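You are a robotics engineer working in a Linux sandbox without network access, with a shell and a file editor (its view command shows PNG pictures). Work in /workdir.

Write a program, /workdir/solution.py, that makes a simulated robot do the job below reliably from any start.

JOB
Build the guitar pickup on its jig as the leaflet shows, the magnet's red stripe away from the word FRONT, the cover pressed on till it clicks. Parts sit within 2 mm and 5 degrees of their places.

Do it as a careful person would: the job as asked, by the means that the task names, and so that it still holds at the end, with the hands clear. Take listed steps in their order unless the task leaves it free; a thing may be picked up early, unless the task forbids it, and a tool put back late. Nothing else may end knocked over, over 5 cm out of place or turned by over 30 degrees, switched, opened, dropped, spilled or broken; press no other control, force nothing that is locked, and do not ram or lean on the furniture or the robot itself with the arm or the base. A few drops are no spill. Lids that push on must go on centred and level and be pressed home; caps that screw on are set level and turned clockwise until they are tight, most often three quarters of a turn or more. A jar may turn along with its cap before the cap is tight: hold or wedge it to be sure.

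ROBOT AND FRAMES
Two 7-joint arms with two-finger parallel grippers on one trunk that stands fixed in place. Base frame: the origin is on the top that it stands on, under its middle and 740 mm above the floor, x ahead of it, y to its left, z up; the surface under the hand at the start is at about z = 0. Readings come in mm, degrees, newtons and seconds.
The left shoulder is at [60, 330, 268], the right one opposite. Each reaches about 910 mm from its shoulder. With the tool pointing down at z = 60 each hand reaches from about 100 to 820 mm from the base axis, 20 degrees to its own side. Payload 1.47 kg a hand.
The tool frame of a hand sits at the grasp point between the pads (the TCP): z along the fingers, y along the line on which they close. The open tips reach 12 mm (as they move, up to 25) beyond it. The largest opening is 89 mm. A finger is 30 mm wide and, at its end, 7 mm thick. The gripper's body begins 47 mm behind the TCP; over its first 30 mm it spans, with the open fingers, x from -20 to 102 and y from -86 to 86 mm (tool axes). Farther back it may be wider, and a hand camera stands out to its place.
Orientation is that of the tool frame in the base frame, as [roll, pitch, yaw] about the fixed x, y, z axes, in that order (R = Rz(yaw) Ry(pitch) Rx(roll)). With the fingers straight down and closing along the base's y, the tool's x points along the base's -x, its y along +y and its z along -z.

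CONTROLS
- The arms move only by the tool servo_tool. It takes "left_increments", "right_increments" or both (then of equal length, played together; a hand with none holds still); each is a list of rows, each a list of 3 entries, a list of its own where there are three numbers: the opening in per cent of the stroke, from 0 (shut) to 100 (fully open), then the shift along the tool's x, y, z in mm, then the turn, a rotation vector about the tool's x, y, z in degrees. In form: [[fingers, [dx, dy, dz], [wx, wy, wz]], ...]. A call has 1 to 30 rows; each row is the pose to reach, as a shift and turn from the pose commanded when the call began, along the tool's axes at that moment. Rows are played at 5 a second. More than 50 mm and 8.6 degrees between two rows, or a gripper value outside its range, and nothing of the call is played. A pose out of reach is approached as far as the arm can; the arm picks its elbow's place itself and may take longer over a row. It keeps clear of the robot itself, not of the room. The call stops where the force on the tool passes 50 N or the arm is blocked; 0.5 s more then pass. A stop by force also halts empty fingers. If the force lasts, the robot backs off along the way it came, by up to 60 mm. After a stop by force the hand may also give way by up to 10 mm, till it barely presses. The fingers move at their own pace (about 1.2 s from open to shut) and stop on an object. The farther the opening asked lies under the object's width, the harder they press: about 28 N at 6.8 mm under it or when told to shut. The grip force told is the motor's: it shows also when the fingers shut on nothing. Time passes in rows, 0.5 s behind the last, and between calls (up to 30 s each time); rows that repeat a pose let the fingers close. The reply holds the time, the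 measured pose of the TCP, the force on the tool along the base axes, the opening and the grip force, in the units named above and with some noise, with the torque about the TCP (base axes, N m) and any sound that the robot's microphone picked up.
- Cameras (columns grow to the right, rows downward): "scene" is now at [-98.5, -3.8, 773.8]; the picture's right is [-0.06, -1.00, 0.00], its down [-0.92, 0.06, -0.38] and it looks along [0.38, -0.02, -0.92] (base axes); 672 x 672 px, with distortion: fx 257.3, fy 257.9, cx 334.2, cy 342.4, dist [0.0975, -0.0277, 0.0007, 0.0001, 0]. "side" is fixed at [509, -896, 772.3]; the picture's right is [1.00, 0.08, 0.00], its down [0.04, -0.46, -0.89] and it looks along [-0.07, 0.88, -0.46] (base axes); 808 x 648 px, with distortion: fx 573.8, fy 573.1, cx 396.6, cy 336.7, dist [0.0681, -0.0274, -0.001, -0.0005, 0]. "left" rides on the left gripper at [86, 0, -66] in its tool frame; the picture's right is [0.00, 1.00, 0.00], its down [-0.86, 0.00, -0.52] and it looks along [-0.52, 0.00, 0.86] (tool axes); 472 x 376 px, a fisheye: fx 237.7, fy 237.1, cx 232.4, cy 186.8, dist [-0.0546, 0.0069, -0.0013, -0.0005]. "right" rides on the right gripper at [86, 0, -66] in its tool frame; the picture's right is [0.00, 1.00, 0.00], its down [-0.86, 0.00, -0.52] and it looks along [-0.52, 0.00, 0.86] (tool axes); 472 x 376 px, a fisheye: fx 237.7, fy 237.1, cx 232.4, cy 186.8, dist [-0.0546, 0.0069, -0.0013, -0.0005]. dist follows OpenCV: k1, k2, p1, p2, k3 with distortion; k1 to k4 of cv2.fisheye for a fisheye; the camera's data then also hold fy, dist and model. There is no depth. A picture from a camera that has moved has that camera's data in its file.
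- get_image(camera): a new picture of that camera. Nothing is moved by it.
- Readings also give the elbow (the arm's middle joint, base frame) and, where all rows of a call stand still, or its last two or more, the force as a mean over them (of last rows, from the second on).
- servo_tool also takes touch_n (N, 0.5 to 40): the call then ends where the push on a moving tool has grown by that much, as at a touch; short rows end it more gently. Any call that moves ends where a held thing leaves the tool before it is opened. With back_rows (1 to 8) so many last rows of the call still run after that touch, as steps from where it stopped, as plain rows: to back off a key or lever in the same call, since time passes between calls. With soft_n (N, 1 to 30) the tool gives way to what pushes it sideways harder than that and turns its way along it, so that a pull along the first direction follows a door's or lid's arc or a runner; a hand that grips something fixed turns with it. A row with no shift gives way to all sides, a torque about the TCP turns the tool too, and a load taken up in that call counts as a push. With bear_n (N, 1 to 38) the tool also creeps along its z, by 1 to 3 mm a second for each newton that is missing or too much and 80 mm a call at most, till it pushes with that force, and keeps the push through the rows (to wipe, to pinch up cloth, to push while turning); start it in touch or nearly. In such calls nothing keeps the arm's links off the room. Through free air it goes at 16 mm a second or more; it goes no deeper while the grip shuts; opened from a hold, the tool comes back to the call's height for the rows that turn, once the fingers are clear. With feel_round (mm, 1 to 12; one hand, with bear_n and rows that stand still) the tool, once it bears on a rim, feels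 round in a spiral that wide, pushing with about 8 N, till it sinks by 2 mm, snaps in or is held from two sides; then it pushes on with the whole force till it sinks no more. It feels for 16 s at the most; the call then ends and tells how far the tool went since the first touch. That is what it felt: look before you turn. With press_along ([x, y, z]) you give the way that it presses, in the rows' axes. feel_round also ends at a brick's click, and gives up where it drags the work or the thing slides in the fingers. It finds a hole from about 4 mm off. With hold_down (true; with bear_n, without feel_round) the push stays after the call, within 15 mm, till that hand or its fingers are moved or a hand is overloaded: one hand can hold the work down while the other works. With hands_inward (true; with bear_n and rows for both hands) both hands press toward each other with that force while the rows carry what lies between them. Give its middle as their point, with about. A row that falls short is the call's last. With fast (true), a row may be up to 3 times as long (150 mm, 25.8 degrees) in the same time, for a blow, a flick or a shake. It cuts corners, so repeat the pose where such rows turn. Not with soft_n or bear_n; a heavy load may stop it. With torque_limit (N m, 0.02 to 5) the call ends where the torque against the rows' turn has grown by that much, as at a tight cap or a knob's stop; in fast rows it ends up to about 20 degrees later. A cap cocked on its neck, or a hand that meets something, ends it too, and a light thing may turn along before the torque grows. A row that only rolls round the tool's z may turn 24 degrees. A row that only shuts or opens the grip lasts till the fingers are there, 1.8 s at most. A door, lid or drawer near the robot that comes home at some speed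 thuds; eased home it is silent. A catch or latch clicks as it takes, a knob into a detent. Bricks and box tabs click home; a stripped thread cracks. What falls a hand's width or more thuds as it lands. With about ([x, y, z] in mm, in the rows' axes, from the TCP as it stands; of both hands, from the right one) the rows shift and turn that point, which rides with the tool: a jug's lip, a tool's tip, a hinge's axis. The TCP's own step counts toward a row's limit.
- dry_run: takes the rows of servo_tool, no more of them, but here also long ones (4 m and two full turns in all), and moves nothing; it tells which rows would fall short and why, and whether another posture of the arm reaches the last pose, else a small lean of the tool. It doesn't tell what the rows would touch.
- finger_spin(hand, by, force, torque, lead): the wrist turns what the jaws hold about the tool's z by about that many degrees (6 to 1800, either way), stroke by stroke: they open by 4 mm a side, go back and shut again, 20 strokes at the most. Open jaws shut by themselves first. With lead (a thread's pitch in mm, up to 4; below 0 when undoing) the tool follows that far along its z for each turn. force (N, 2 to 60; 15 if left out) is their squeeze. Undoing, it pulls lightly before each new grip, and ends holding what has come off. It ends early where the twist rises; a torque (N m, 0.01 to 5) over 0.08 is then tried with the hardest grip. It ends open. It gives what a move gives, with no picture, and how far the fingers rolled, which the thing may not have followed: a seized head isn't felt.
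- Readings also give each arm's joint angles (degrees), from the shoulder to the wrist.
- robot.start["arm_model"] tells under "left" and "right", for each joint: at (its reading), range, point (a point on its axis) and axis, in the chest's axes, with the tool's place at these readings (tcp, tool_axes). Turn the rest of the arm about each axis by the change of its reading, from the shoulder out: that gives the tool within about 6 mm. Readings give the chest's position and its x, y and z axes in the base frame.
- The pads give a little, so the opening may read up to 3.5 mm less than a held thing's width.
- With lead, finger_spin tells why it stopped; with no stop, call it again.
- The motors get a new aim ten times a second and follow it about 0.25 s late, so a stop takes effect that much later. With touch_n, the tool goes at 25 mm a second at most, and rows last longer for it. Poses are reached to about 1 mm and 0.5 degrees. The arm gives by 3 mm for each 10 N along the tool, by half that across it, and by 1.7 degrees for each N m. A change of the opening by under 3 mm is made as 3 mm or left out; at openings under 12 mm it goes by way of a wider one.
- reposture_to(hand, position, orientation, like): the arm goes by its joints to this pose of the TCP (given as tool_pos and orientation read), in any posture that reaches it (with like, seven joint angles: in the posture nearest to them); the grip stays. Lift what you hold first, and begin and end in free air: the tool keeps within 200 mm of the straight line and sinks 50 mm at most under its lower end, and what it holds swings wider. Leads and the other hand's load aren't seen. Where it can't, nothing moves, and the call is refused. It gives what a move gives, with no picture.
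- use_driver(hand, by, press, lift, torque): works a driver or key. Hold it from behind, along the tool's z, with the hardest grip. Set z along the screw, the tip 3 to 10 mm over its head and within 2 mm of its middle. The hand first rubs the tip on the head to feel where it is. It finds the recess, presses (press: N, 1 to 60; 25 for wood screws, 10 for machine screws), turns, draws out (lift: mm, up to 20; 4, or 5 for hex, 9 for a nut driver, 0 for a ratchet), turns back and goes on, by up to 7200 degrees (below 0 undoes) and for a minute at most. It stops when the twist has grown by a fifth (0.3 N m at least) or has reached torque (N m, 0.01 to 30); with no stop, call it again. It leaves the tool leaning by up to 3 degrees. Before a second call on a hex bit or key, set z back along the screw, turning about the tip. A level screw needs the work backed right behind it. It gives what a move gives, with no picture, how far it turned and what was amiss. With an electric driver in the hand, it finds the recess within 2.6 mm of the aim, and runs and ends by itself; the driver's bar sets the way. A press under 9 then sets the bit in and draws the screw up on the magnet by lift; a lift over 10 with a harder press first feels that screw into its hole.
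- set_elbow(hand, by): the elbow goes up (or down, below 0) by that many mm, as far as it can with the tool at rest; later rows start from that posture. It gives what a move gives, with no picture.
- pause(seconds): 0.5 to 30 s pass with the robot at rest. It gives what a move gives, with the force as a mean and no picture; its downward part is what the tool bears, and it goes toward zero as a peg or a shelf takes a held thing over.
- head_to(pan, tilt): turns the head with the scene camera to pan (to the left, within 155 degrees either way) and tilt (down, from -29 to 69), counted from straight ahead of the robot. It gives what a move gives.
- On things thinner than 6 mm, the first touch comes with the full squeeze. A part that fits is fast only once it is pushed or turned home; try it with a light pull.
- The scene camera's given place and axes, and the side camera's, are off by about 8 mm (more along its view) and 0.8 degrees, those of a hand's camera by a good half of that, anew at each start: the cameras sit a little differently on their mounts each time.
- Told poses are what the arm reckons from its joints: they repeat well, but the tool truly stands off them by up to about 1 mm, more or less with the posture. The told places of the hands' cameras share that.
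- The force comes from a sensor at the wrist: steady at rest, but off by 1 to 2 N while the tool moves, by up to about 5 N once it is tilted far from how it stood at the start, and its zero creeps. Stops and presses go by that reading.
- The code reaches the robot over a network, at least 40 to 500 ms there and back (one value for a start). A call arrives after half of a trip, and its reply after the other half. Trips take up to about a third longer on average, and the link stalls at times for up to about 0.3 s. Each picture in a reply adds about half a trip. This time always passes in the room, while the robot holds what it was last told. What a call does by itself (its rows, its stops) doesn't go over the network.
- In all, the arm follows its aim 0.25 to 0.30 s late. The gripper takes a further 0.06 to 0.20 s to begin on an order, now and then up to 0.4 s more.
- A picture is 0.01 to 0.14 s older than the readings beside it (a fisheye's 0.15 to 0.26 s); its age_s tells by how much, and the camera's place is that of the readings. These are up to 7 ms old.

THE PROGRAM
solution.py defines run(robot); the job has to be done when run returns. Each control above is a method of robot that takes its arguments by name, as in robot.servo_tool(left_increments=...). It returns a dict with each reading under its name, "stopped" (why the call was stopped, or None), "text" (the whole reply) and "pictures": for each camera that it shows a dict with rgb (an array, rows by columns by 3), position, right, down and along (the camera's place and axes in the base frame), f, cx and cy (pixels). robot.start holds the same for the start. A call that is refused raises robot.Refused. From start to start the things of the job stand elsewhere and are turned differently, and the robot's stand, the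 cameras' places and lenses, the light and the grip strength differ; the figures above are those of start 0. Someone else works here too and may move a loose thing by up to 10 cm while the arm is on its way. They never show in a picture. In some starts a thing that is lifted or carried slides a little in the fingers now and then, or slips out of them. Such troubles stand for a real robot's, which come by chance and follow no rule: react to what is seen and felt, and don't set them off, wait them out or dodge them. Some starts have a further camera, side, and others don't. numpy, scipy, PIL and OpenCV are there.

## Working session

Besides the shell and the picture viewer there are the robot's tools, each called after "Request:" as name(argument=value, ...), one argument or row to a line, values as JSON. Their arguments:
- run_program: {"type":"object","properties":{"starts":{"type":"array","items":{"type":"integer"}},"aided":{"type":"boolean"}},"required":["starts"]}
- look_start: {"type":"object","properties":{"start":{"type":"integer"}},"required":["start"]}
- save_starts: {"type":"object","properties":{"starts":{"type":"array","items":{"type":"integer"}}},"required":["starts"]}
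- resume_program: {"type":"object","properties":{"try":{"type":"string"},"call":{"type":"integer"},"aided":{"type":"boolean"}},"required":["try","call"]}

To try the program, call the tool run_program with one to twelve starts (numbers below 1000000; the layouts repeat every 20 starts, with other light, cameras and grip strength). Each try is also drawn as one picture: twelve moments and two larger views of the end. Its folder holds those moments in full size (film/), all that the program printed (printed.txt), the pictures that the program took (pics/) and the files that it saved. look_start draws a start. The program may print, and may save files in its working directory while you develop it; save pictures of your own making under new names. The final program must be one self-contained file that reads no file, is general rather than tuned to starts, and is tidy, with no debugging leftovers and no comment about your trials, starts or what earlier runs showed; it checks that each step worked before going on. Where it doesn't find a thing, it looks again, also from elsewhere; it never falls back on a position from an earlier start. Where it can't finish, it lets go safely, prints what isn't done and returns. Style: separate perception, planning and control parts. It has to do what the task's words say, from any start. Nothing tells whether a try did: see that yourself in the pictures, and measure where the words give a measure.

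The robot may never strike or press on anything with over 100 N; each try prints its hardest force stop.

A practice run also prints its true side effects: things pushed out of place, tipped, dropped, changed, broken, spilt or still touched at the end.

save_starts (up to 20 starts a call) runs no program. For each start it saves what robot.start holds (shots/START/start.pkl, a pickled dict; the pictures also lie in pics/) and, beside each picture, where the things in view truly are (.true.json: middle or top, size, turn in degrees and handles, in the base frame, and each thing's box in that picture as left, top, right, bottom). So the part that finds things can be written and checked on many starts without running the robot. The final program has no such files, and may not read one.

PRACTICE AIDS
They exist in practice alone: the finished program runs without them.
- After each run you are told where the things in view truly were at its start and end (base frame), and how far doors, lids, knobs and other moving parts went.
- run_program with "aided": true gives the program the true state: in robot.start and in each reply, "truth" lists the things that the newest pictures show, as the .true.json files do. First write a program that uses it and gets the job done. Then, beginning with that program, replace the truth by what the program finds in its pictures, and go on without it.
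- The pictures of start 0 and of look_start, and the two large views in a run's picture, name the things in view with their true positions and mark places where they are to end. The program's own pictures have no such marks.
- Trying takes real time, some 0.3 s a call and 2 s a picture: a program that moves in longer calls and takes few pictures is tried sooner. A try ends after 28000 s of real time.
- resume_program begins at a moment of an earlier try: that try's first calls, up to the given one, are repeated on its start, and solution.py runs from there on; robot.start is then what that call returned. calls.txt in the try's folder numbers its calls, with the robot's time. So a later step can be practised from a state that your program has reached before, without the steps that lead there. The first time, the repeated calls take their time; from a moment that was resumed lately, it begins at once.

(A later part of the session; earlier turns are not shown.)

Request:
run_program(
  starts=[31,32,33,34,35,36,37,38,39],
  aided=true,
)

```text
start 31: the program crashed; ended at 2 s after 1 calls; force stops 0; side effects: none; picture: runs/014_start31/film.png
truly, at the start (base frame, mm): pickup baseplate middle [188.0, 73.0, 16.0], turned -127.0 degrees; bar magnet middle [340.0, 130.0, 20.0], turned 90.0 degrees; black coil bobbin middle [451.0, 35.0, 6.0], turned -158.0 degrees; cream coil bobbin middle [157.0, 215.0, 6.0], turned -89.0 degrees; pickup cover middle [293.0, -150.0, 19.0], turned -90.0 degrees; pickup jig middle [295.0, -10.0, 22.0], turned -90.0 degrees; guitar pickup leaflet middle [595.0, 23.0, 133.0], turned -91.0 degrees; pickup work board middle [295.0, -10.0, 9.0], turned -90.0 degrees; blue pedal lead middle [314.0, 453.0, 4.0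]; blue patch plug middle [205.0, 432.0, 7.0], turned -90.0 degrees; blue patch plug middle [205.0, 474.0, 7.0], turned -90.0 degrees; red pedal lead middle [314.0, 537.0, 4.0]
truly, at the end (base frame, mm): pickup baseplate middle [188.0, 73.0, 16.0], turned -127.0 degrees; bar magnet middle [340.0, 130.0, 20.0], turned 90.0 degrees; black coil bobbin middle [451.0, 35.0, 6.0], turned -158.0 degrees; cream coil bobbin middle [157.0, 215.0, 6.0], turned -89.0 degrees; pickup cover middle [293.0, -150.0, 19.0], turned -90.0 degrees; pickup jig middle [295.0, -10.0, 22.0], turned -90.0 degrees; pickup work board middle [295.0, -10.0, 9.0], turned -90.0 degrees; yellow patch plug middle [205.0, -452.0, 7.0], turned -90.0 degrees; blue pedal lead middle [314.0, 453.0, 4.0]; yellow pedal lead middle [314.0, -473.0, 4.0]; yellow patch plug middle [205.0, -494.0, 7.0], turned -90.0 degrees; blue patch plug middle [205.0, 432.0, 7.0], turned -90.0 degrees; guitar pickup leaflet middle [595.0, 23.0, 133.0], turned -91.0 degrees; blue patch plug middle [205.0, 474.0, 7.0], turned -90.0 degrees; green patch plug middle [205.0, -536.0, 7.0], turned -90.0 degrees; red pedal lead middle [314.0, 537.0, 4.0]
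Traceback (most recent call last):
  File "solution.py", line 574, in run
    for h,s in ((L,1),(R,-1)): go(h,pointing_down(220,150*s,230,180))
                               ~~^^^^^^^^^^^^^^^^^^^^^^^^^^^^^^^^^^^^
  File "solution.py", line 572, in go
    c=h.arm.route(h.pose,goal,hand_boxes(h.asked),ob,J[:2,3]); h.follow(c,35)
                                                               ~~~~~~~~^^^^^^
  File "solution.py", line 517, in follow
    for start, end in zip(corners, corners[1:]):
                                   ~~~~~~~^^^^
TypeError: 'NoneType' object is not subscriptable

start 32: the program crashed; ended at 2 s after 1 calls; force stops 0; side effects: none; picture: runs/014_start32/film.png
truly, at the start (base frame, mm): pickup baseplate middle [111.0, -11.0, 11.0], turned -91.0 degrees; bar magnet middle [290.0, 180.0, 20.0], turned 90.0 degrees; black coil bobbin middle [383.0, -37.0, 6.0], turned -67.0 degrees; cream coil bobbin middle [118.0, -150.0, 6.0], turned -110.0 degrees; pickup cover middle [248.0, -112.0, 19.0], turned -43.0 degrees; guitar pickup leaflet middle [525.0, 130.0, 133.0], turned -92.0 degrees; pickup jig middle [245.0, 40.0, 22.0], turned -90.0 degrees; pickup work board middle [245.0, 40.0, 9.0], turned -90.0 degrees; yellow pedal lead middle [264.0, -423.0, 4.0]; yellow patch plug middle [155.0, -402.0, 7.0], turned -90.0 degrees; drum pad set volume knob middle [761.0, -220.0, 84.0], turned to 0.0 degrees (shut 0.0, open 270.0); green pedal lead middle [264.0, -507.0, 4.0]; yellow patch plug middle [155.0, -444.0, 7.0], turned -90.0 degrees; drum pad set power switch middle [756.0, -370.0, 90.0], turned to -0.0 degrees (shut 0.0, open 36.0)
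truly, at the end (base frame, mm): pickup baseplate middle [111.0, -11.0, 11.0], turned -91.0 degrees; bar magnet middle [290.0, 180.0, 20.0], turned 90.0 degrees; black coil bobbin middle [383.0, -37.0, 6.0], turned -67.0 degrees; cream coil bobbin middle [118.0, -150.0, 6.0], turned -110.0 degrees; pickup cover middle [248.0, -112.0, 19.0], turned -43.0 degrees; pickup jig middle [245.0, 40.0, 22.0], turned -90.0 degrees; pickup work board middle [245.0, 40.0, 9.0], turned -90.0 degrees; guitar pickup leaflet middle [525.0, 130.0, 133.0], turned -92.0 degrees; yellow pedal lead middle [264.0, -423.0, 4.0]; blue patch plug middle [155.0, 482.0, 7.0], turned -90.0 degrees; yellow patch plug middle [155.0, -402.0, 7.0], turned -90.0 degrees; drum pad set volume knob middle [761.0, -220.0, 84.0], turned to 0.0 degrees (shut 0.0, open 270.0); blue pedal lead middle [264.0, 503.0, 4.0]; green pedal lead middle [264.0, -507.0, 4.0]; yellow patch plug middle [155.0, -444.0, 7.0], turned -90.0 degrees; drum pad set power switch middle [756.0, -370.0, 90.0], turned to -0.0 degrees (shut 0.0, open 36.0)
truly, parts that move: drum pad set volume knob turns from 0 (shut) to 270 (open) degrees: 0 at the start, 0 to 0 on the way, 0 at the end; drum pad set power switch turns from 0 (shut) to 36 (open) degrees: -0 at the start, -0 to -0 on the way, -0 at the end
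Traceback (most recent call last):
  File "solution.py", line 574, in run
    for h,s in ((L,1),(R,-1)): go(h,pointing_down(220,150*s,230,180))
                               ~~^^^^^^^^^^^^^^^^^^^^^^^^^^^^^^^^^^^^
  File "solution.py", line 572, in go
    c=h.arm.route(h.pose,goal,hand_boxes(h.asked),ob,J[:2,3]); h.follow(c,35)
                                                               ~~~~~~~~^^^^^^
  File "solution.py", line 517, in follow
    for start, end in zip(corners, corners[1:]):
                                   ~~~~~~~^^^^
TypeError: 'NoneType' object is not subscriptable

start 33: the program crashed; ended at 3 s after 2 calls; force stops 0; side effects: none; picture: runs/014_start33/film.png
truly, at the start (base frame, mm): pickup baseplate middle [145.0, 38.0, 16.0], turned -38.0 degrees; bar magnet middle [290.0, 180.0, 20.0], turned 90.0 degrees; black coil bobbin middle [316.0, -150.0, 15.0], turned 84.0 degrees; cream coil bobbin middle [120.0, -72.0, 11.0], turned -41.0 degrees; pickup cover middle [252.0, -153.0, 19.0], turned -116.0 degrees; guitar pickup leaflet middle [516.0, 34.0, 133.0], turned -96.0 degrees; pickup jig middle [245.0, 40.0, 22.0], turned -90.0 degrees; pickup work board middle [245.0, 40.0, 9.0], turned -90.0 degrees; yellow pedal lead middle [264.0, -423.0, 4.0]; drum pad set volume knob middle [761.0, -220.0, 84.0], turned to 0.0 degrees (shut 0.0, open 270.0); yellow patch plug middle [155.0, -402.0, 7.0], turned -90.0 degrees; green pedal lead middle [264.0, -507.0, 4.0]; yellow patch plug middle [155.0, -444.0, 7.0], turned -90.0 degrees
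truly, at the end (base frame, mm): pickup baseplate middle [145.0, 38.0, 16.0], turned -38.0 degrees; bar magnet middle [290.0, 180.0, 20.0], turned 90.0 degrees; black coil bobbin middle [316.0, -150.0, 15.0], turned 84.0 degrees; cream coil bobbin middle [120.0, -72.0, 11.0], turned -41.0 degrees; pickup cover middle [252.0, -153.0, 19.0], turned -116.0 degrees; pickup jig middle [245.0, 40.0, 22.0], turned -90.0 degrees; pickup work board middle [245.0, 40.0, 9.0], turned -90.0 degrees; guitar pickup leaflet middle [516.0, 34.0, 133.0], turned -96.0 degrees; yellow pedal lead middle [264.0, -423.0, 4.0]; drum pad set volume knob middle [761.0, -220.0, 84.0], turned to 0.0 degrees (shut 0.0, open 270.0); blue patch plug middle [155.0, 482.0, 7.0], turned -90.0 degrees; blue pedal lead middle [264.0, 503.0, 4.0]; yellow patch plug middle [155.0, -402.0, 7.0], turned -90.0 degrees; blue patch plug middle [155.0, 524.0, 7.0], turned -90.0 degrees; green pedal lead middle [264.0, -507.0, 4.0]; yellow patch plug middle [155.0, -444.0, 7.0], turned -90.0 degrees
truly, parts that move: drum pad set volume knob turns from 0 (shut) to 270 (open) degrees: 0 at the start, 0 to 0 on the way, 0 at the end
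Traceback (most recent call last):
  File "solution.py", line 574, in run
    for h,s in ((L,1),(R,-1)): go(h,pointing_down(220,150*s,230,180))
                               ~~^^^^^^^^^^^^^^^^^^^^^^^^^^^^^^^^^^^^
  File "solution.py", line 572, in go
    c=h.arm.route(h.pose,goal,hand_boxes(h.asked),ob,J[:2,3]); h.follow(c,35)
                                                               ~~~~~~~~^^^^^^
  File "solution.py", line 517, in follow
    for start, end in zip(corners, corners[1:]):
                                   ~~~~~~~^^^^
TypeError: 'NoneType' object is not subscriptable

start 34: the program crashed; ended at 2 s after 1 calls; force stops 0; side effects: none; picture: runs/014_start34/film.png
truly, at the start (base frame, mm): pickup baseplate middle [87.0, 71.0, 16.0], turned 22.0 degrees; bar magnet middle [240.0, 180.0, 20.0], turned 90.0 degrees; black coil bobbin middle [355.0, -38.0, 6.0], turned -110.0 degrees; cream coil bobbin middle [145.0, -133.0, 15.0], turned -107.0 degrees; pickup cover middle [193.0, -100.0, 19.0], turned -90.0 degrees; guitar pickup leaflet middle [493.0, -16.0, 133.0], turned -89.0 degrees; pickup jig middle [195.0, 40.0, 22.0], turned -90.0 degrees; pickup work board middle [195.0, 40.0, 9.0], turned -90.0 degrees; drum pad set volume knob middle [711.0, -220.0, 84.0], turned to 0.0 degrees (shut 0.0, open 270.0); blue pedal lead middle [214.0, 503.0, 4.0]; yellow pedal lead middle [214.0, -423.0, 4.0]
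truly, at the end (base frame, mm): pickup baseplate middle [87.0, 71.0, 16.0], turned 22.0 degrees; bar magnet middle [240.0, 180.0, 20.0], turned 90.0 degrees; black coil bobbin middle [355.0, -38.0, 6.0], turned -110.0 degrees; cream coil bobbin middle [145.0, -133.0, 15.0], turned -107.0 degrees; pickup cover middle [193.0, -100.0, 19.0], turned -90.0 degrees; pickup jig middle [195.0, 40.0, 22.0], turned -90.0 degrees; pickup work board middle [195.0, 40.0, 9.0], turned -90.0 degrees; guitar pickup leaflet middle [493.0, -16.0, 133.0], turned -89.0 degrees; yellow patch plug middle [105.0, -402.0, 7.0], turned -90.0 degrees; yellow pedal lead middle [214.0, -423.0, 4.0]; yellow patch plug middle [105.0, -444.0, 7.0], turned -90.0 degrees; green patch plug middle [105.0, -486.0, 7.0], turned -90.0 degrees; green pedal lead middle [214.0, -507.0, 4.0]; blue pedal lead middle [214.0, 503.0, 4.0]
truly, parts that move: drum pad set volume knob turns from 0 (shut) to 270 (open) degrees: 0 at the start, 0 to 0 on the way, 0 at the end
Traceback (most recent call last):
  File "solution.py", line 574, in run
    for h,s in ((L,1),(R,-1)): go(h,pointing_down(220,150*s,230,180))
                               ~~^^^^^^^^^^^^^^^^^^^^^^^^^^^^^^^^^^^^
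  File "solution.py", line 572, in go
    c=h.arm.route(h.pose,goal,hand_boxes(h.asked),ob,J[:2,3]); h.follow(c,35)
                                                               ~~~~~~~~^^^^^^
  File "solution.py", line 517, in follow
    for start, end in zip(corners, corners[1:]):
                                   ~~~~~~~^^^^
TypeError: 'NoneType' object is not subscriptable

start 35: the program crashed; ended at 2 s after 1 calls; force stops 0; side effects: none; picture: runs/014_start35/film.png
truly, at the start (base frame, mm): pickup baseplate middle [161.0, 25.0, 16.0], turned -33.0 degrees; bar magnet middle [340.0, 130.0, 20.0], turned 90.0 degrees; black coil bobbin middle [456.0, -62.0, 6.0], turned -176.0 degrees; cream coil bobbin middle [209.0, -82.0, 15.0], turned 106.0 degrees; pickup cover middle [305.0, -188.0, 19.0], turned 26.0 degrees; pickup jig middle [295.0, -10.0, 22.0], turned -90.0 degrees; guitar pickup leaflet middle [605.0, -37.0, 133.0], turned -92.0 degrees; pickup work board middle [295.0, -10.0, 9.0], turned -90.0 degrees; yellow pedal lead middle [314.0, -473.0, 4.0]; yellow patch plug middle [205.0, -452.0, 7.0], turned -90.0 degrees; blue pedal lead middle [314.0, 453.0, 4.0]; blue patch plug middle [205.0, 432.0, 7.0], turned -90.0 degrees
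truly, at the end (base frame, mm): pickup baseplate middle [161.0, 25.0, 16.0], turned -33.0 degrees; bar magnet middle [340.0, 130.0, 20.0], turned 90.0 degrees; black coil bobbin middle [456.0, -62.0, 6.0], turned -176.0 degrees; cream coil bobbin middle [209.0, -82.0, 15.0], turned 106.0 degrees; pickup cover middle [305.0, -188.0, 19.0], turned 26.0 degrees; pickup jig middle [295.0, -10.0, 22.0], turned -90.0 degrees; pickup work board middle [295.0, -10.0, 9.0], turned -90.0 degrees; guitar pickup leaflet middle [605.0, -37.0, 133.0], turned -92.0 degrees; blue patch plug middle [205.0, 432.0, 7.0], turned -90.0 degrees; blue pedal lead middle [314.0, 453.0, 4.0]; blue patch plug middle [205.0, 474.0, 7.0], turned -90.0 degrees; yellow pedal lead middle [314.0, -473.0, 4.0]; red patch plug middle [205.0, 516.0, 7.0], turned -90.0 degrees; yellow patch plug middle [205.0, -452.0, 7.0], turned -90.0 degrees
Traceback (most recent call last):
  File "solution.py", line 574, in run
    for h,s in ((L,1),(R,-1)): go(h,pointing_down(220,150*s,230,180))
                               ~~^^^^^^^^^^^^^^^^^^^^^^^^^^^^^^^^^^^^
  File "solution.py", line 572, in go
    c=h.arm.route(h.pose,goal,hand_boxes(h.asked),ob,J[:2,3]); h.follow(c,35)
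                                                               ~~~~~~~~^^^^^^
  File "solution.py", line 517, in follow
    for start, end in zip(corners, corners[1:]):
                                   ~~~~~~~^^^^
TypeError: 'NoneType' object is not subscriptable

start 36: the program crashed; ended at 2 s after 1 calls; force stops 0; side effects: none; picture: runs/014_start36/film.png
truly, at the start (base frame, mm): pickup baseplate middle [161.0, 232.0, 11.0], turned 63.0 degrees; bar magnet middle [340.0, 180.0, 20.0], turned 90.0 degrees; black coil bobbin middle [454.0, -50.0, 6.0], turned -133.0 degrees; cream coil bobbin middle [157.0, -154.0, 6.0], turned 118.0 degrees; pickup cover middle [285.0, -153.0, 19.0], turned 6.0 degrees; pickup jig middle [295.0, 40.0, 22.0], turned -90.0 degrees; pickup work board middle [295.0, 40.0, 9.0], turned -90.0 degrees; guitar pickup leaflet middle [604.0, -11.0, 133.0], turned -91.0 degrees; blue pedal lead middle [314.0, 503.0, 4.0]; blue patch plug middle [205.0, 482.0, 7.0], turned -90.0 degrees
truly, at the end (base frame, mm): pickup baseplate middle [161.0, 232.0, 11.0], turned 63.0 degrees; bar magnet middle [340.0, 180.0, 20.0], turned 90.0 degrees; black coil bobbin middle [454.0, -50.0, 6.0], turned -133.0 degrees; cream coil bobbin middle [157.0, -154.0, 6.0], turned 118.0 degrees; pickup cover middle [285.0, -153.0, 19.0], turned 6.0 degrees; pickup jig middle [295.0, 40.0, 22.0], turned -90.0 degrees; pickup work board middle [295.0, 40.0, 9.0], turned -90.0 degrees; guitar pickup leaflet middle [604.0, -11.0, 133.0], turned -91.0 degrees; yellow patch plug middle [205.0, -402.0, 7.0], turned -90.0 degrees; yellow pedal lead middle [314.0, -423.0, 4.0]; yellow patch plug middle [205.0, -444.0, 7.0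], turned -90.0 degrees; green patch plug middle [205.0, -486.0, 7.0], turned -90.0 degrees; blue pedal lead middle [314.0, 503.0, 4.0]; blue patch plug middle [205.0, 482.0, 7.0], turned -90.0 degrees; green pedal lead middle [314.0, -507.0, 4.0]; green patch plug middle [205.0, -528.0, 7.0], turned -90.0 degrees
Traceback (most recent call last):
  File "solution.py", line 574, in run
    for h,s in ((L,1),(R,-1)): go(h,pointing_down(220,150*s,230,180))
                               ~~^^^^^^^^^^^^^^^^^^^^^^^^^^^^^^^^^^^^
  File "solution.py", line 572, in go
    c=h.arm.route(h.pose,goal,hand_boxes(h.asked),ob,J[:2,3]); h.follow(c,35)
                                                               ~~~~~~~~^^^^^^
  File "solution.py", line 517, in follow
    for start, end in zip(corners, corners[1:]):
                                   ~~~~~~~^^^^
TypeError: 'NoneType' object is not subscriptable

start 37: the program crashed; ended at 2 s after 1 calls; force stops 0; side effects: none; picture: runs/014_start37/film.png
truly, at the start (base frame, mm): pickup baseplate middle [270.0, 139.0, 20.0], turned 179.0 degrees; bar magnet middle [340.0, 180.0, 20.0], turned 90.0 degrees; black coil bobbin middle [421.0, -154.0, 11.0], turned 45.0 degrees; cream coil bobbin middle [200.0, 72.0, 15.0], turned -169.0 degrees; pickup cover middle [293.0, -100.0, 19.0], turned -90.0 degrees; guitar pickup leaflet middle [580.0, 98.0, 133.0], turned -89.0 degrees; pickup jig middle [295.0, 40.0, 22.0], turned -90.0 degrees; pickup work board middle [295.0, 40.0, 9.0], turned -90.0 degrees; blue pedal lead middle [314.0, 503.0, 4.0]; blue patch plug middle [205.0, 482.0, 7.0], turned -90.0 degrees
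truly, at the end (base frame, mm): pickup baseplate middle [270.0, 139.0, 20.0], turned 179.0 degrees; bar magnet middle [340.0, 180.0, 20.0], turned 90.0 degrees; black coil bobbin middle [421.0, -154.0, 11.0], turned 45.0 degrees; cream coil bobbin middle [200.0, 72.0, 15.0], turned -169.0 degrees; pickup cover middle [293.0, -100.0, 19.0], turned -90.0 degrees; pickup jig middle [295.0, 40.0, 22.0], turned -90.0 degrees; pickup work board middle [295.0, 40.0, 9.0], turned -90.0 degrees; yellow patch plug middle [205.0, -402.0, 7.0], turned -90.0 degrees; guitar pickup leaflet middle [580.0, 98.0, 133.0], turned -89.0 degrees; yellow pedal lead middle [314.0, -423.0, 4.0]; yellow patch plug middle [205.0, -444.0, 7.0], turned -90.0 degrees; green patch plug middle [205.0, -486.0, 7.0], turned -90.0 degrees; blue pedal lead middle [314.0, 503.0, 4.0]; blue patch plug middle [205.0, 482.0, 7.0], turned -90.0 degrees; green pedal lead middle [314.0, -507.0, 4.0]; green patch plug middle [205.0, -528.0, 7.0], turned -90.0 degrees
Traceback (most recent call last):
  File "solution.py", line 574, in run
    for h,s in ((L,1),(R,-1)): go(h,pointing_down(220,150*s,230,180))
                               ~~^^^^^^^^^^^^^^^^^^^^^^^^^^^^^^^^^^^^
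  File "solution.py", line 572, in go
    c=h.arm.route(h.pose,goal,hand_boxes(h.asked),ob,J[:2,3]); h.follow(c,35)
                                                               ~~~~~~~~^^^^^^
  File "solution.py", line 517, in follow
    for start, end in zip(corners, corners[1:]):
                                   ~~~~~~~^^^^
TypeError: 'NoneType' object is not subscriptable

start 38: the program crashed; ended at 3 s after 1 calls; force stops 0; side effects: none; picture: runs/014_start38/film.png
truly, at the start (base frame, mm): pickup baseplate middle [220.0, -69.0, 20.0], turned 174.0 degrees; bar magnet middle [340.0, 230.0, 20.0], turned 90.0 degrees; black coil bobbin middle [404.0, 213.0, 15.0], turned -1.0 degrees; cream coil bobbin middle [161.0, 219.0, 6.0], turned -98.0 degrees; pickup cover middle [317.0, -100.0, 19.0], turned 145.0 degrees; guitar pickup leaflet middle [593.0, 94.0, 133.0], turned -85.0 degrees; pickup jig middle [295.0, 90.0, 22.0], turned -90.0 degrees; pickup work board middle [295.0, 90.0, 9.0], turned -90.0 degrees; blue pedal lead middle [314.0, 553.0, 4.0]; red pedal lead middle [314.0, 637.0, 4.0]; blue patch plug middle [205.0, 532.0, 7.0], turned -90.0 degrees; blue patch plug middle [205.0, 574.0, 7.0], turned -90.0 degrees; drum pad set volume knob middle [811.0, -170.0, 84.0], turned to 0.0 degrees (shut 0.0, open 270.0)
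truly, at the end (base frame, mm): pickup baseplate middle [220.0, -69.0, 20.0], turned 174.0 degrees; bar magnet middle [340.0, 230.0, 20.0], turned 90.0 degrees; black coil bobbin middle [404.0, 213.0, 15.0], turned -1.0 degrees; cream coil bobbin middle [161.0, 219.0, 6.0], turned -98.0 degrees; pickup cover middle [317.0, -100.0, 19.0], turned 145.0 degrees; yellow patch plug middle [205.0, -352.0, 7.0], turned -90.0 degrees; pickup jig middle [295.0, 90.0, 22.0], turned -90.0 degrees; yellow patch plug middle [205.0, -394.0, 7.0], turned -90.0 degrees; yellow pedal lead middle [314.0, -373.0, 4.0]; pickup work board middle [295.0, 90.0, 9.0], turned -90.0 degrees; green patch plug middle [205.0, -436.0, 7.0], turned -90.0 degrees; blue pedal lead middle [314.0, 553.0, 4.0]; green pedal lead middle [314.0, -457.0, 4.0]; green patch plug middle [205.0, -478.0, 7.0], turned -90.0 degrees; red pedal lead middle [314.0, 637.0, 4.0]; blue patch plug middle [205.0, 532.0, 7.0], turned -90.0 degrees
truly, parts that move: drum pad set volume knob turns from 0 (shut) to 270 (open) degrees: 0 at the start, 0 to 0 on the way, 0 at the end
Traceback (most recent call last):
  File "solution.py", line 574, in run
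    for h,s in ((L,1),(R,-1)): go(h,pointing_down(220,150*s,230,180))
                               ~~^^^^^^^^^^^^^^^^^^^^^^^^^^^^^^^^^^^^
  File "solution.py", line 572, in go
    c=h.arm.route(h.pose,goal,hand_boxes(h.asked),ob,J[:2,3]); h.follow(c,35)
                                                               ~~~~~~~~^^^^^^
  File "solution.py", line 517, in follow
    for start, end in zip(corners, corners[1:]):
                                   ~~~~~~~^^^^
TypeError: 'NoneType' object is not subscriptable

start 39: the program crashed; ended at 0 s after 0 calls; force stops 0; side effects: none; picture: runs/014_start39/film.png
truly, at the start (base frame, mm): pickup baseplate middle [157.0, 96.0, 11.0], turned -85.0 degrees; bar magnet middle [340.0, 130.0, 20.0], turned 90.0 degrees; black coil bobbin middle [446.0, 56.0, 6.0], turned 145.0 degrees; cream coil bobbin middle [201.0, -10.0, 15.0], turned -123.0 degrees; pickup cover middle [293.0, -150.0, 19.0], turned -90.0 degrees; guitar pickup leaflet middle [600.0, 64.0, 133.0], turned -90.0 degrees; pickup jig middle [295.0, -10.0, 22.0], turned -90.0 degrees; pickup work board middle [295.0, -10.0, 9.0], turned -90.0 degrees; blue pedal lead middle [314.0, 453.0, 4.0]; blue patch plug middle [205.0, 432.0, 7.0], turned -90.0 degrees; yellow pedal lead middle [314.0, -473.0, 4.0]; blue patch plug middle [205.0, 474.0, 7.0], turned -90.0 degrees; yellow patch plug middle [205.0, -452.0, 7.0], turned -90.0 degrees; red pedal lead middle [314.0, 537.0, 4.0]; drum pad set volume knob middle [811.0, -270.0, 84.0], turned to 0.0 degrees (shut 0.0, open 270.0)
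truly, at the end (base frame, mm): pickup baseplate middle [157.0, 96.0, 11.0], turned -85.0 degrees; bar magnet middle [340.0, 130.0, 20.0], turned 90.0 degrees; black coil bobbin middle [446.0, 56.0, 6.0], turned 145.0 degrees; cream coil bobbin middle [201.0, -10.0, 15.0], turned -123.0 degrees; pickup cover middle [293.0, -150.0, 19.0], turned -90.0 degrees; guitar pickup leaflet middle [600.0, 64.0, 133.0], turned -90.0 degrees; pickup jig middle [295.0, -10.0, 22.0], turned -90.0 degrees; pickup work board middle [295.0, -10.0, 9.0], turned -90.0 degrees; blue pedal lead middle [314.0, 453.0, 4.0]; blue patch plug middle [205.0, 432.0, 7.0], turned -90.0 degrees; yellow pedal lead middle [314.0, -473.0, 4.0]; blue patch plug middle [205.0, 474.0, 7.0], turned -90.0 degrees; yellow patch plug middle [205.0, -452.0, 7.0], turned -90.0 degrees; red pedal lead middle [314.0, 537.0, 4.0]; drum pad set volume knob middle [811.0, -270.0, 84.0], turned to 0.0 degrees (shut 0.0, open 270.0)
truly, parts that move: drum pad set volume knob turns from 0 (shut) to 270 (open) degrees: 0 at the start, 0 to 0 on the way, 0 at the end
Traceback (most recent call last):
  File "solution.py", line 573, in run
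    for h,s in ((L,1),(R,-1)): go(h,pointing_down(220,150*s,230,180)) if abs(h.pose[1,3])<abs((R if h is L else L).pose[1,3]) else None
                               ~~^^^^^^^^^^^^^^^^^^^^^^^^^^^^^^^^^^^^
  File "solution.py", line 572, in go
    c=h.arm.route(h.pose,goal,hand_boxes(h.asked),ob,J[:2,3]); h.follow(c,35)
                                                               ~~~~~~~~^^^^^^
  File "solution.py", line 517, in follow
    for start, end in zip(corners, corners[1:]):
                                   ~~~~~~~^^^^
TypeError: 'NoneType' object is not subscriptable
```

```bash
cd /workdir; ls; ls dev runs; cat dev/p1_geometry.py dev/p2_models.py
```

```text
dev
pics
runs
shots
solution.py
start0
v
dev:
ba.py
cal4.pkl
cal4b.pkl
d1.py
e1.py
e2.py
e3.py
e4.py
e5.py
e6.py
e7.py
e8.py
e9.py
fk.py
lib.py
lib0.py
m1.py
m2.py
m3.py
m4.py
mont.py
p1_geometry.py
p2_models.py
p3_vision.py
p4_planning.py
p5_control.py
t1.py
t2.py
t3.py
t4.py
vis.py
x_hand.py

runs:
002_start7
003_start7
004_start4
005_start19
006_start19
007_start19
008_start19
009_start19
010_start19
011_start19
012_start20
012_start21
013_start22
013_start23
013_start24
013_start25
013_start26
013_start27
013_start28
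013_start29
013_start30
014_start31
014_start32
014_start33
014_start34
014_start35
014_start36
014_start37
014_start38
014_start39
"""Builds a guitar pickup on its jig: baseplate, magnet, two bobbins and the cover.

The parts are found and measured by fitting their shapes to the edges in the pictures of the hand
cameras, which are calibrated on the jig. Lengths are in mm and angles in degrees; a pose is a 4 x 4 matrix.
"""
import itertools
import math
from dataclasses import dataclass, field

import cv2
import numpy as np
from numpy.linalg import inv, norm
from scipy.spatial.transform import Rotation


class Trouble(Exception):
    """A step did not go as planned."""


# ======================================================================================== geometry

def frame(rotation, position):
    pose = np.eye(4)
    pose[:3, :3], pose[:3, 3] = rotation, position
    return pose


def twist(x=0.0, y=0.0, z=0.0, rx=0.0, ry=0.0, rz=0.0):
    """The pose with this shift and this rotation vector."""
    return frame(cv2.Rodrigues(np.radians([float(rx), ry, rz]))[0], [x, y, z])


def untwist(pose):
    return np.r_[pose[:3, 3], Rotation.from_matrix(pose[:3, :3]).as_rotvec(degrees=True)]


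def apply(pose, points):
    return points @ pose[:3, :3].T + pose[:3, 3]


def wrap(angle):
    return (angle + 180.0) % 360.0 - 180.0


def heading(pose):
    return math.degrees(math.atan2(pose[1, 0], pose[0, 0]))


def tilt(pose):
    """The angle between a pose's z axis and straight up."""
    return math.degrees(math.acos(np.clip(pose[2, 2], -1, 1)))


def gap(a, b):
    """Distance and angle between two poses."""
    change = untwist(inv(a) @ b)
    return norm(change[:3]), norm(change[3:])


def pointing_down(x, y, z, yaw):
    """The tool pose with the fingers straight down and the camera standing out towards yaw."""
    return twist(x, y, z, rz=yaw) @ twist(rx=180)


def rectangle(length, width, x=0.0, y=0.0):
    return np.array([[-1, -1], [1, -1], [1, 1], [-1, 1]]) * [length / 2, width / 2] + [x, y]


def rounded(length, width, radius, steps, x=0.0, y=0.0):
    corners = rectangle(length - 2 * radius, width - 2 * radius, x, y)
    angles = np.radians(180 + 90 * np.arange(4)[:, None] + np.linspace(0, 90, steps + 1))
    outline = (corners[:, None] + radius * np.stack([np.cos(angles), np.sin(angles)], -1)).reshape(-1, 2)
    return outline[norm(outline - np.roll(outline, 1, 0), axis=1) > 1e-6]


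def circle(radius, x, y):
    return rounded(2 * radius, 2 * radius, radius, 2, x, y)


class Shape:
    """A rigid thing made of upright convex prisms, with sample points along its edges."""

    UP = np.array([0.0, 0.0, 1.0])

    def __init__(self, spacing=1.2):
        self.spacing = spacing
        self.solids = []
        self.points, self.tangents = np.zeros((0, 3)), np.zeros((0, 3))
        self.faces, self.crease = np.zeros((0, 2, 3)), np.zeros(0, bool)

    def edge(self, start, end, faces, crease):
        """Adds an edge between two faces; unless it is a crease it only shows as an outline."""
        length = norm(end - start)
        count = max(1, round(length / self.spacing))
        along = (np.arange(count)[:, None] + 0.5) / count
        self.points = np.vstack([self.points, start + along * (end - start)])
        self.tangents = np.vstack([self.tangents, np.tile((end - start) / length, (count, 1))])
        self.faces = np.vstack([self.faces, np.tile(faces, (count, 1, 1))])
        self.crease = np.r_[self.crease, [crease] * count]

    @staticmethod
    def outward(outline):
        step = np.roll(outline, -1, 0) - outline
        return np.c_[step[:, 1], -step[:, 0], np.zeros(len(step))] / norm(step, axis=1)[:, None]

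    def rim(self, outline, z, face, crease=False, sides=None):
        sides = self.outward(outline) if sides is None else np.broadcast_to(sides, (len(outline), 3))
        for start, end, side in zip(outline, np.roll(outline, -1, 0), sides):
            self.edge(np.r_[start, z], np.r_[end, z], [face, side], crease)

    def mark(self, outline, z, face=UP):
        self.rim(outline, z, face, True, face)

    def solid(self, outline, low, high):
        sides = self.outward(outline)
        self.solids.append((np.vstack([sides, self.UP, -self.UP]), np.r_[(sides[:, :2] * outline).sum(1), high, -low]))

    def prism(self, outline, low, high, crease=False):
        self.solid(outline, low, high)
        self.rim(outline, high, self.UP, crease)
        self.rim(outline, low, -self.UP, crease)
        if high - low > 3:
            self.uprights(outline, low, high)

    def uprights(self, outline, low, high):
        sides = self.outward(outline)
        for corner, before, after in zip(outline, np.roll(sides, 1, 0), sides):
            self.edge(np.r_[corner, low + 0.7], np.r_[corner, high - 0.7], [before, after], False)

    def hides(self, points, eye):
        """Which of the points this shape hides from the eye; all in the shape's own frame."""
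        hidden = np.zeros(len(points), bool)
        for normals, offsets in self.solids:
            rate = (eye - points) @ normals.T
            cross = (offsets - 0.08 - points @ normals.T) / np.where(rate == 0, 1e-9, rate)
            hidden |= np.where(rate < 0, cross, 0).max(1) < np.where(rate >= 0, cross, 1).min(1)
        return hidden

    def showing(self, eye):
        """Which edge points show from the eye."""
        facing = ((eye - self.points)[:, None] * self.faces).sum(2) > 0
        shown = np.where(self.crease, facing.any(1), facing[:, 0] != facing[:, 1])
        shown[shown] = ~self.hides(self.points[shown], eye)
        return shown


# ======================================================================================== the things
# Each frame has x along the thing, z up and its origin under the middle. The jig's FRONT is at its -y.

BOARD_TOP = 9.0
JIG_BODY, JIG_PAD = 18.0, 26.0
PLATE_TOP, SPACER_TOP, PIN_TOP = 9.3, 14.2, 21.4
PIN_X, PIN_Y = 19.2, 7.9
BOBBIN_TOP = 10.6
SIGNS = (-1, 1)


def jig_shape():
    shape = Shape(2.5)
    shape.prism(rectangle(129.4, 79.2), 0.25, JIG_BODY - 1.1, crease=True)
    shape.solid(rectangle(48, 26.2), JIG_BODY - 1.1, JIG_PAD - 0.6)
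    shape.rim(rectangle(48, 26.2), JIG_PAD - 0.6, Shape.UP, crease=True)
    return shape


def baseplate_shape():
    shape = Shape()
    shape.prism(rounded(59.9, 31.9, 2.5, 2), 8, PLATE_TOP)
    for end in SIGNS:
        shape.prism(rectangle(13, 12, 35.95 * end), 0, 1.2)
        shape.solid(rectangle(1.2, 12, 29.4 * end), 0, PLATE_TOP)
        for side in SIGNS:
            shape.prism(rectangle(13.05, 8.8, 20.5 * end, 10.2 * side), PLATE_TOP, SPACER_TOP, crease=True)
            shape.prism(circle(1.1, PIN_X * end, PIN_Y * side), SPACER_TOP, PIN_TOP - 1.4)
    return shape


def magnet_shape():
    shape = Shape()
    shape.prism(rectangle(49.7, 10.3), 0.1, 4.6)
    shape.mark(rectangle(47.5, 4.55, 0, 2.8), 4.6)
    return shape


def bobbin_shape():
    shape = Shape()
    flange, coil = rounded(58, 15.1, 7.55, 6), rounded(56.2, 13.3, 6.65, 6)
    shape.prism(flange, 0, 1.3)
    shape.prism(coil, 1.3, BOBBIN_TOP - 1)
    shape.prism(flange, BOBBIN_TOP - 1, BOBBIN_TOP)
    for pole in range(6):
        shape.mark(circle(2.4, 9.6 * (pole - 2.5), 0), BOBBIN_TOP + 0.4)
    return shape


def cover_shape():
    shape = Shape(1.5)
    outside, inside, window = rounded(63.6, 35.6, 3.3, 3), rounded(61.1, 32.9, 2, 2), rounded(55.2, 26.3, 3, 3)
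    shape.rim(outside, 18.3, Shape.UP)
    shape.rim(outside, 0.2, -Shape.UP)
    shape.uprights(outside, 0, 18.5)
    shape.rim(window, 18.75, Shape.UP, True, -Shape.outward(window))
    shape.rim(inside, 0, -Shape.UP, False, -Shape.outward(inside))
    for side in SIGNS:
        shape.solid(rectangle(59, 1.2, 0, 17.1 * side), 0.3, 18.3)
        shape.solid(rectangle(1, 31, 31.2 * side, 0), 0.3, 18.3)
        shape.solid(rectangle(59, 4.4, 0, 15.4 * side), 17.6, 18.3)
        shape.solid(rectangle(4, 31, 29.6 * side, 0), 17.6, 18.3)
    return shape


def tip_reach(opening):
    """How far the finger tips lie beyond the TCP; they swing on an arc as they close."""
    return math.sqrt(52.0 ** 2 - (opening / 2 - 10) ** 2) - 26.5


def hand_boxes(opening):
    """The hand as boxes (low corner, high corner) in the tool frame."""
    tip, pad = tip_reach(opening), opening / 2
    boxes = [((-26, -58, -80), (26, 58, -47)), ((-39, -58, -125), (39, 58, -80)), ((-45, -45, -290), (45, 45, -125)),
             ((-63, -20, -122), (-39, 20, -78)), ((66, -17, -100), (103, 17, -55)), ((39, -7, -125), (70, 7, -85))]
    finger = [((-15, pad, tip - 44), (15, pad + 7, tip)), ((-9, pad + 7, tip - 44), (9, pad + 15, tip - 10)),
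              ((-15, pad, -47), (15, pad + 26, tip - 40)), ((-9, pad, -85), (9, max(62, pad + 42), -42))]
    for (x0, y0, z0), (x1, y1, z1) in finger:
        boxes += [((x0, y0, z0), (x1, y1, z1)), ((x0, -y1, z0), (x1, -y0, z1))]
    return np.array(boxes, float)


def hand_shape(opening, margin=1.0):
    """What of the hand can hide things from its own camera."""
    shape = Shape()
    for low, high in hand_boxes(opening):
        if high[0] < 40:
            shape.solid(rectangle(*(high - low + 2 * margin)[:2], *(high + low)[:2] / 2), low[2], high[2] + margin)
    return shape



MAST = np.array([[(-100, -50, 0), (52, 50, 55)], [(-100, -28, 55), (78, 28, 100)], [(-100, -22, 100), (30, 22, 700)]], float)
TABLE = np.array([[(-500, -900, -100), (900, 900, 0)]], float)
LEAFLET_SLOPE = 33.0
```

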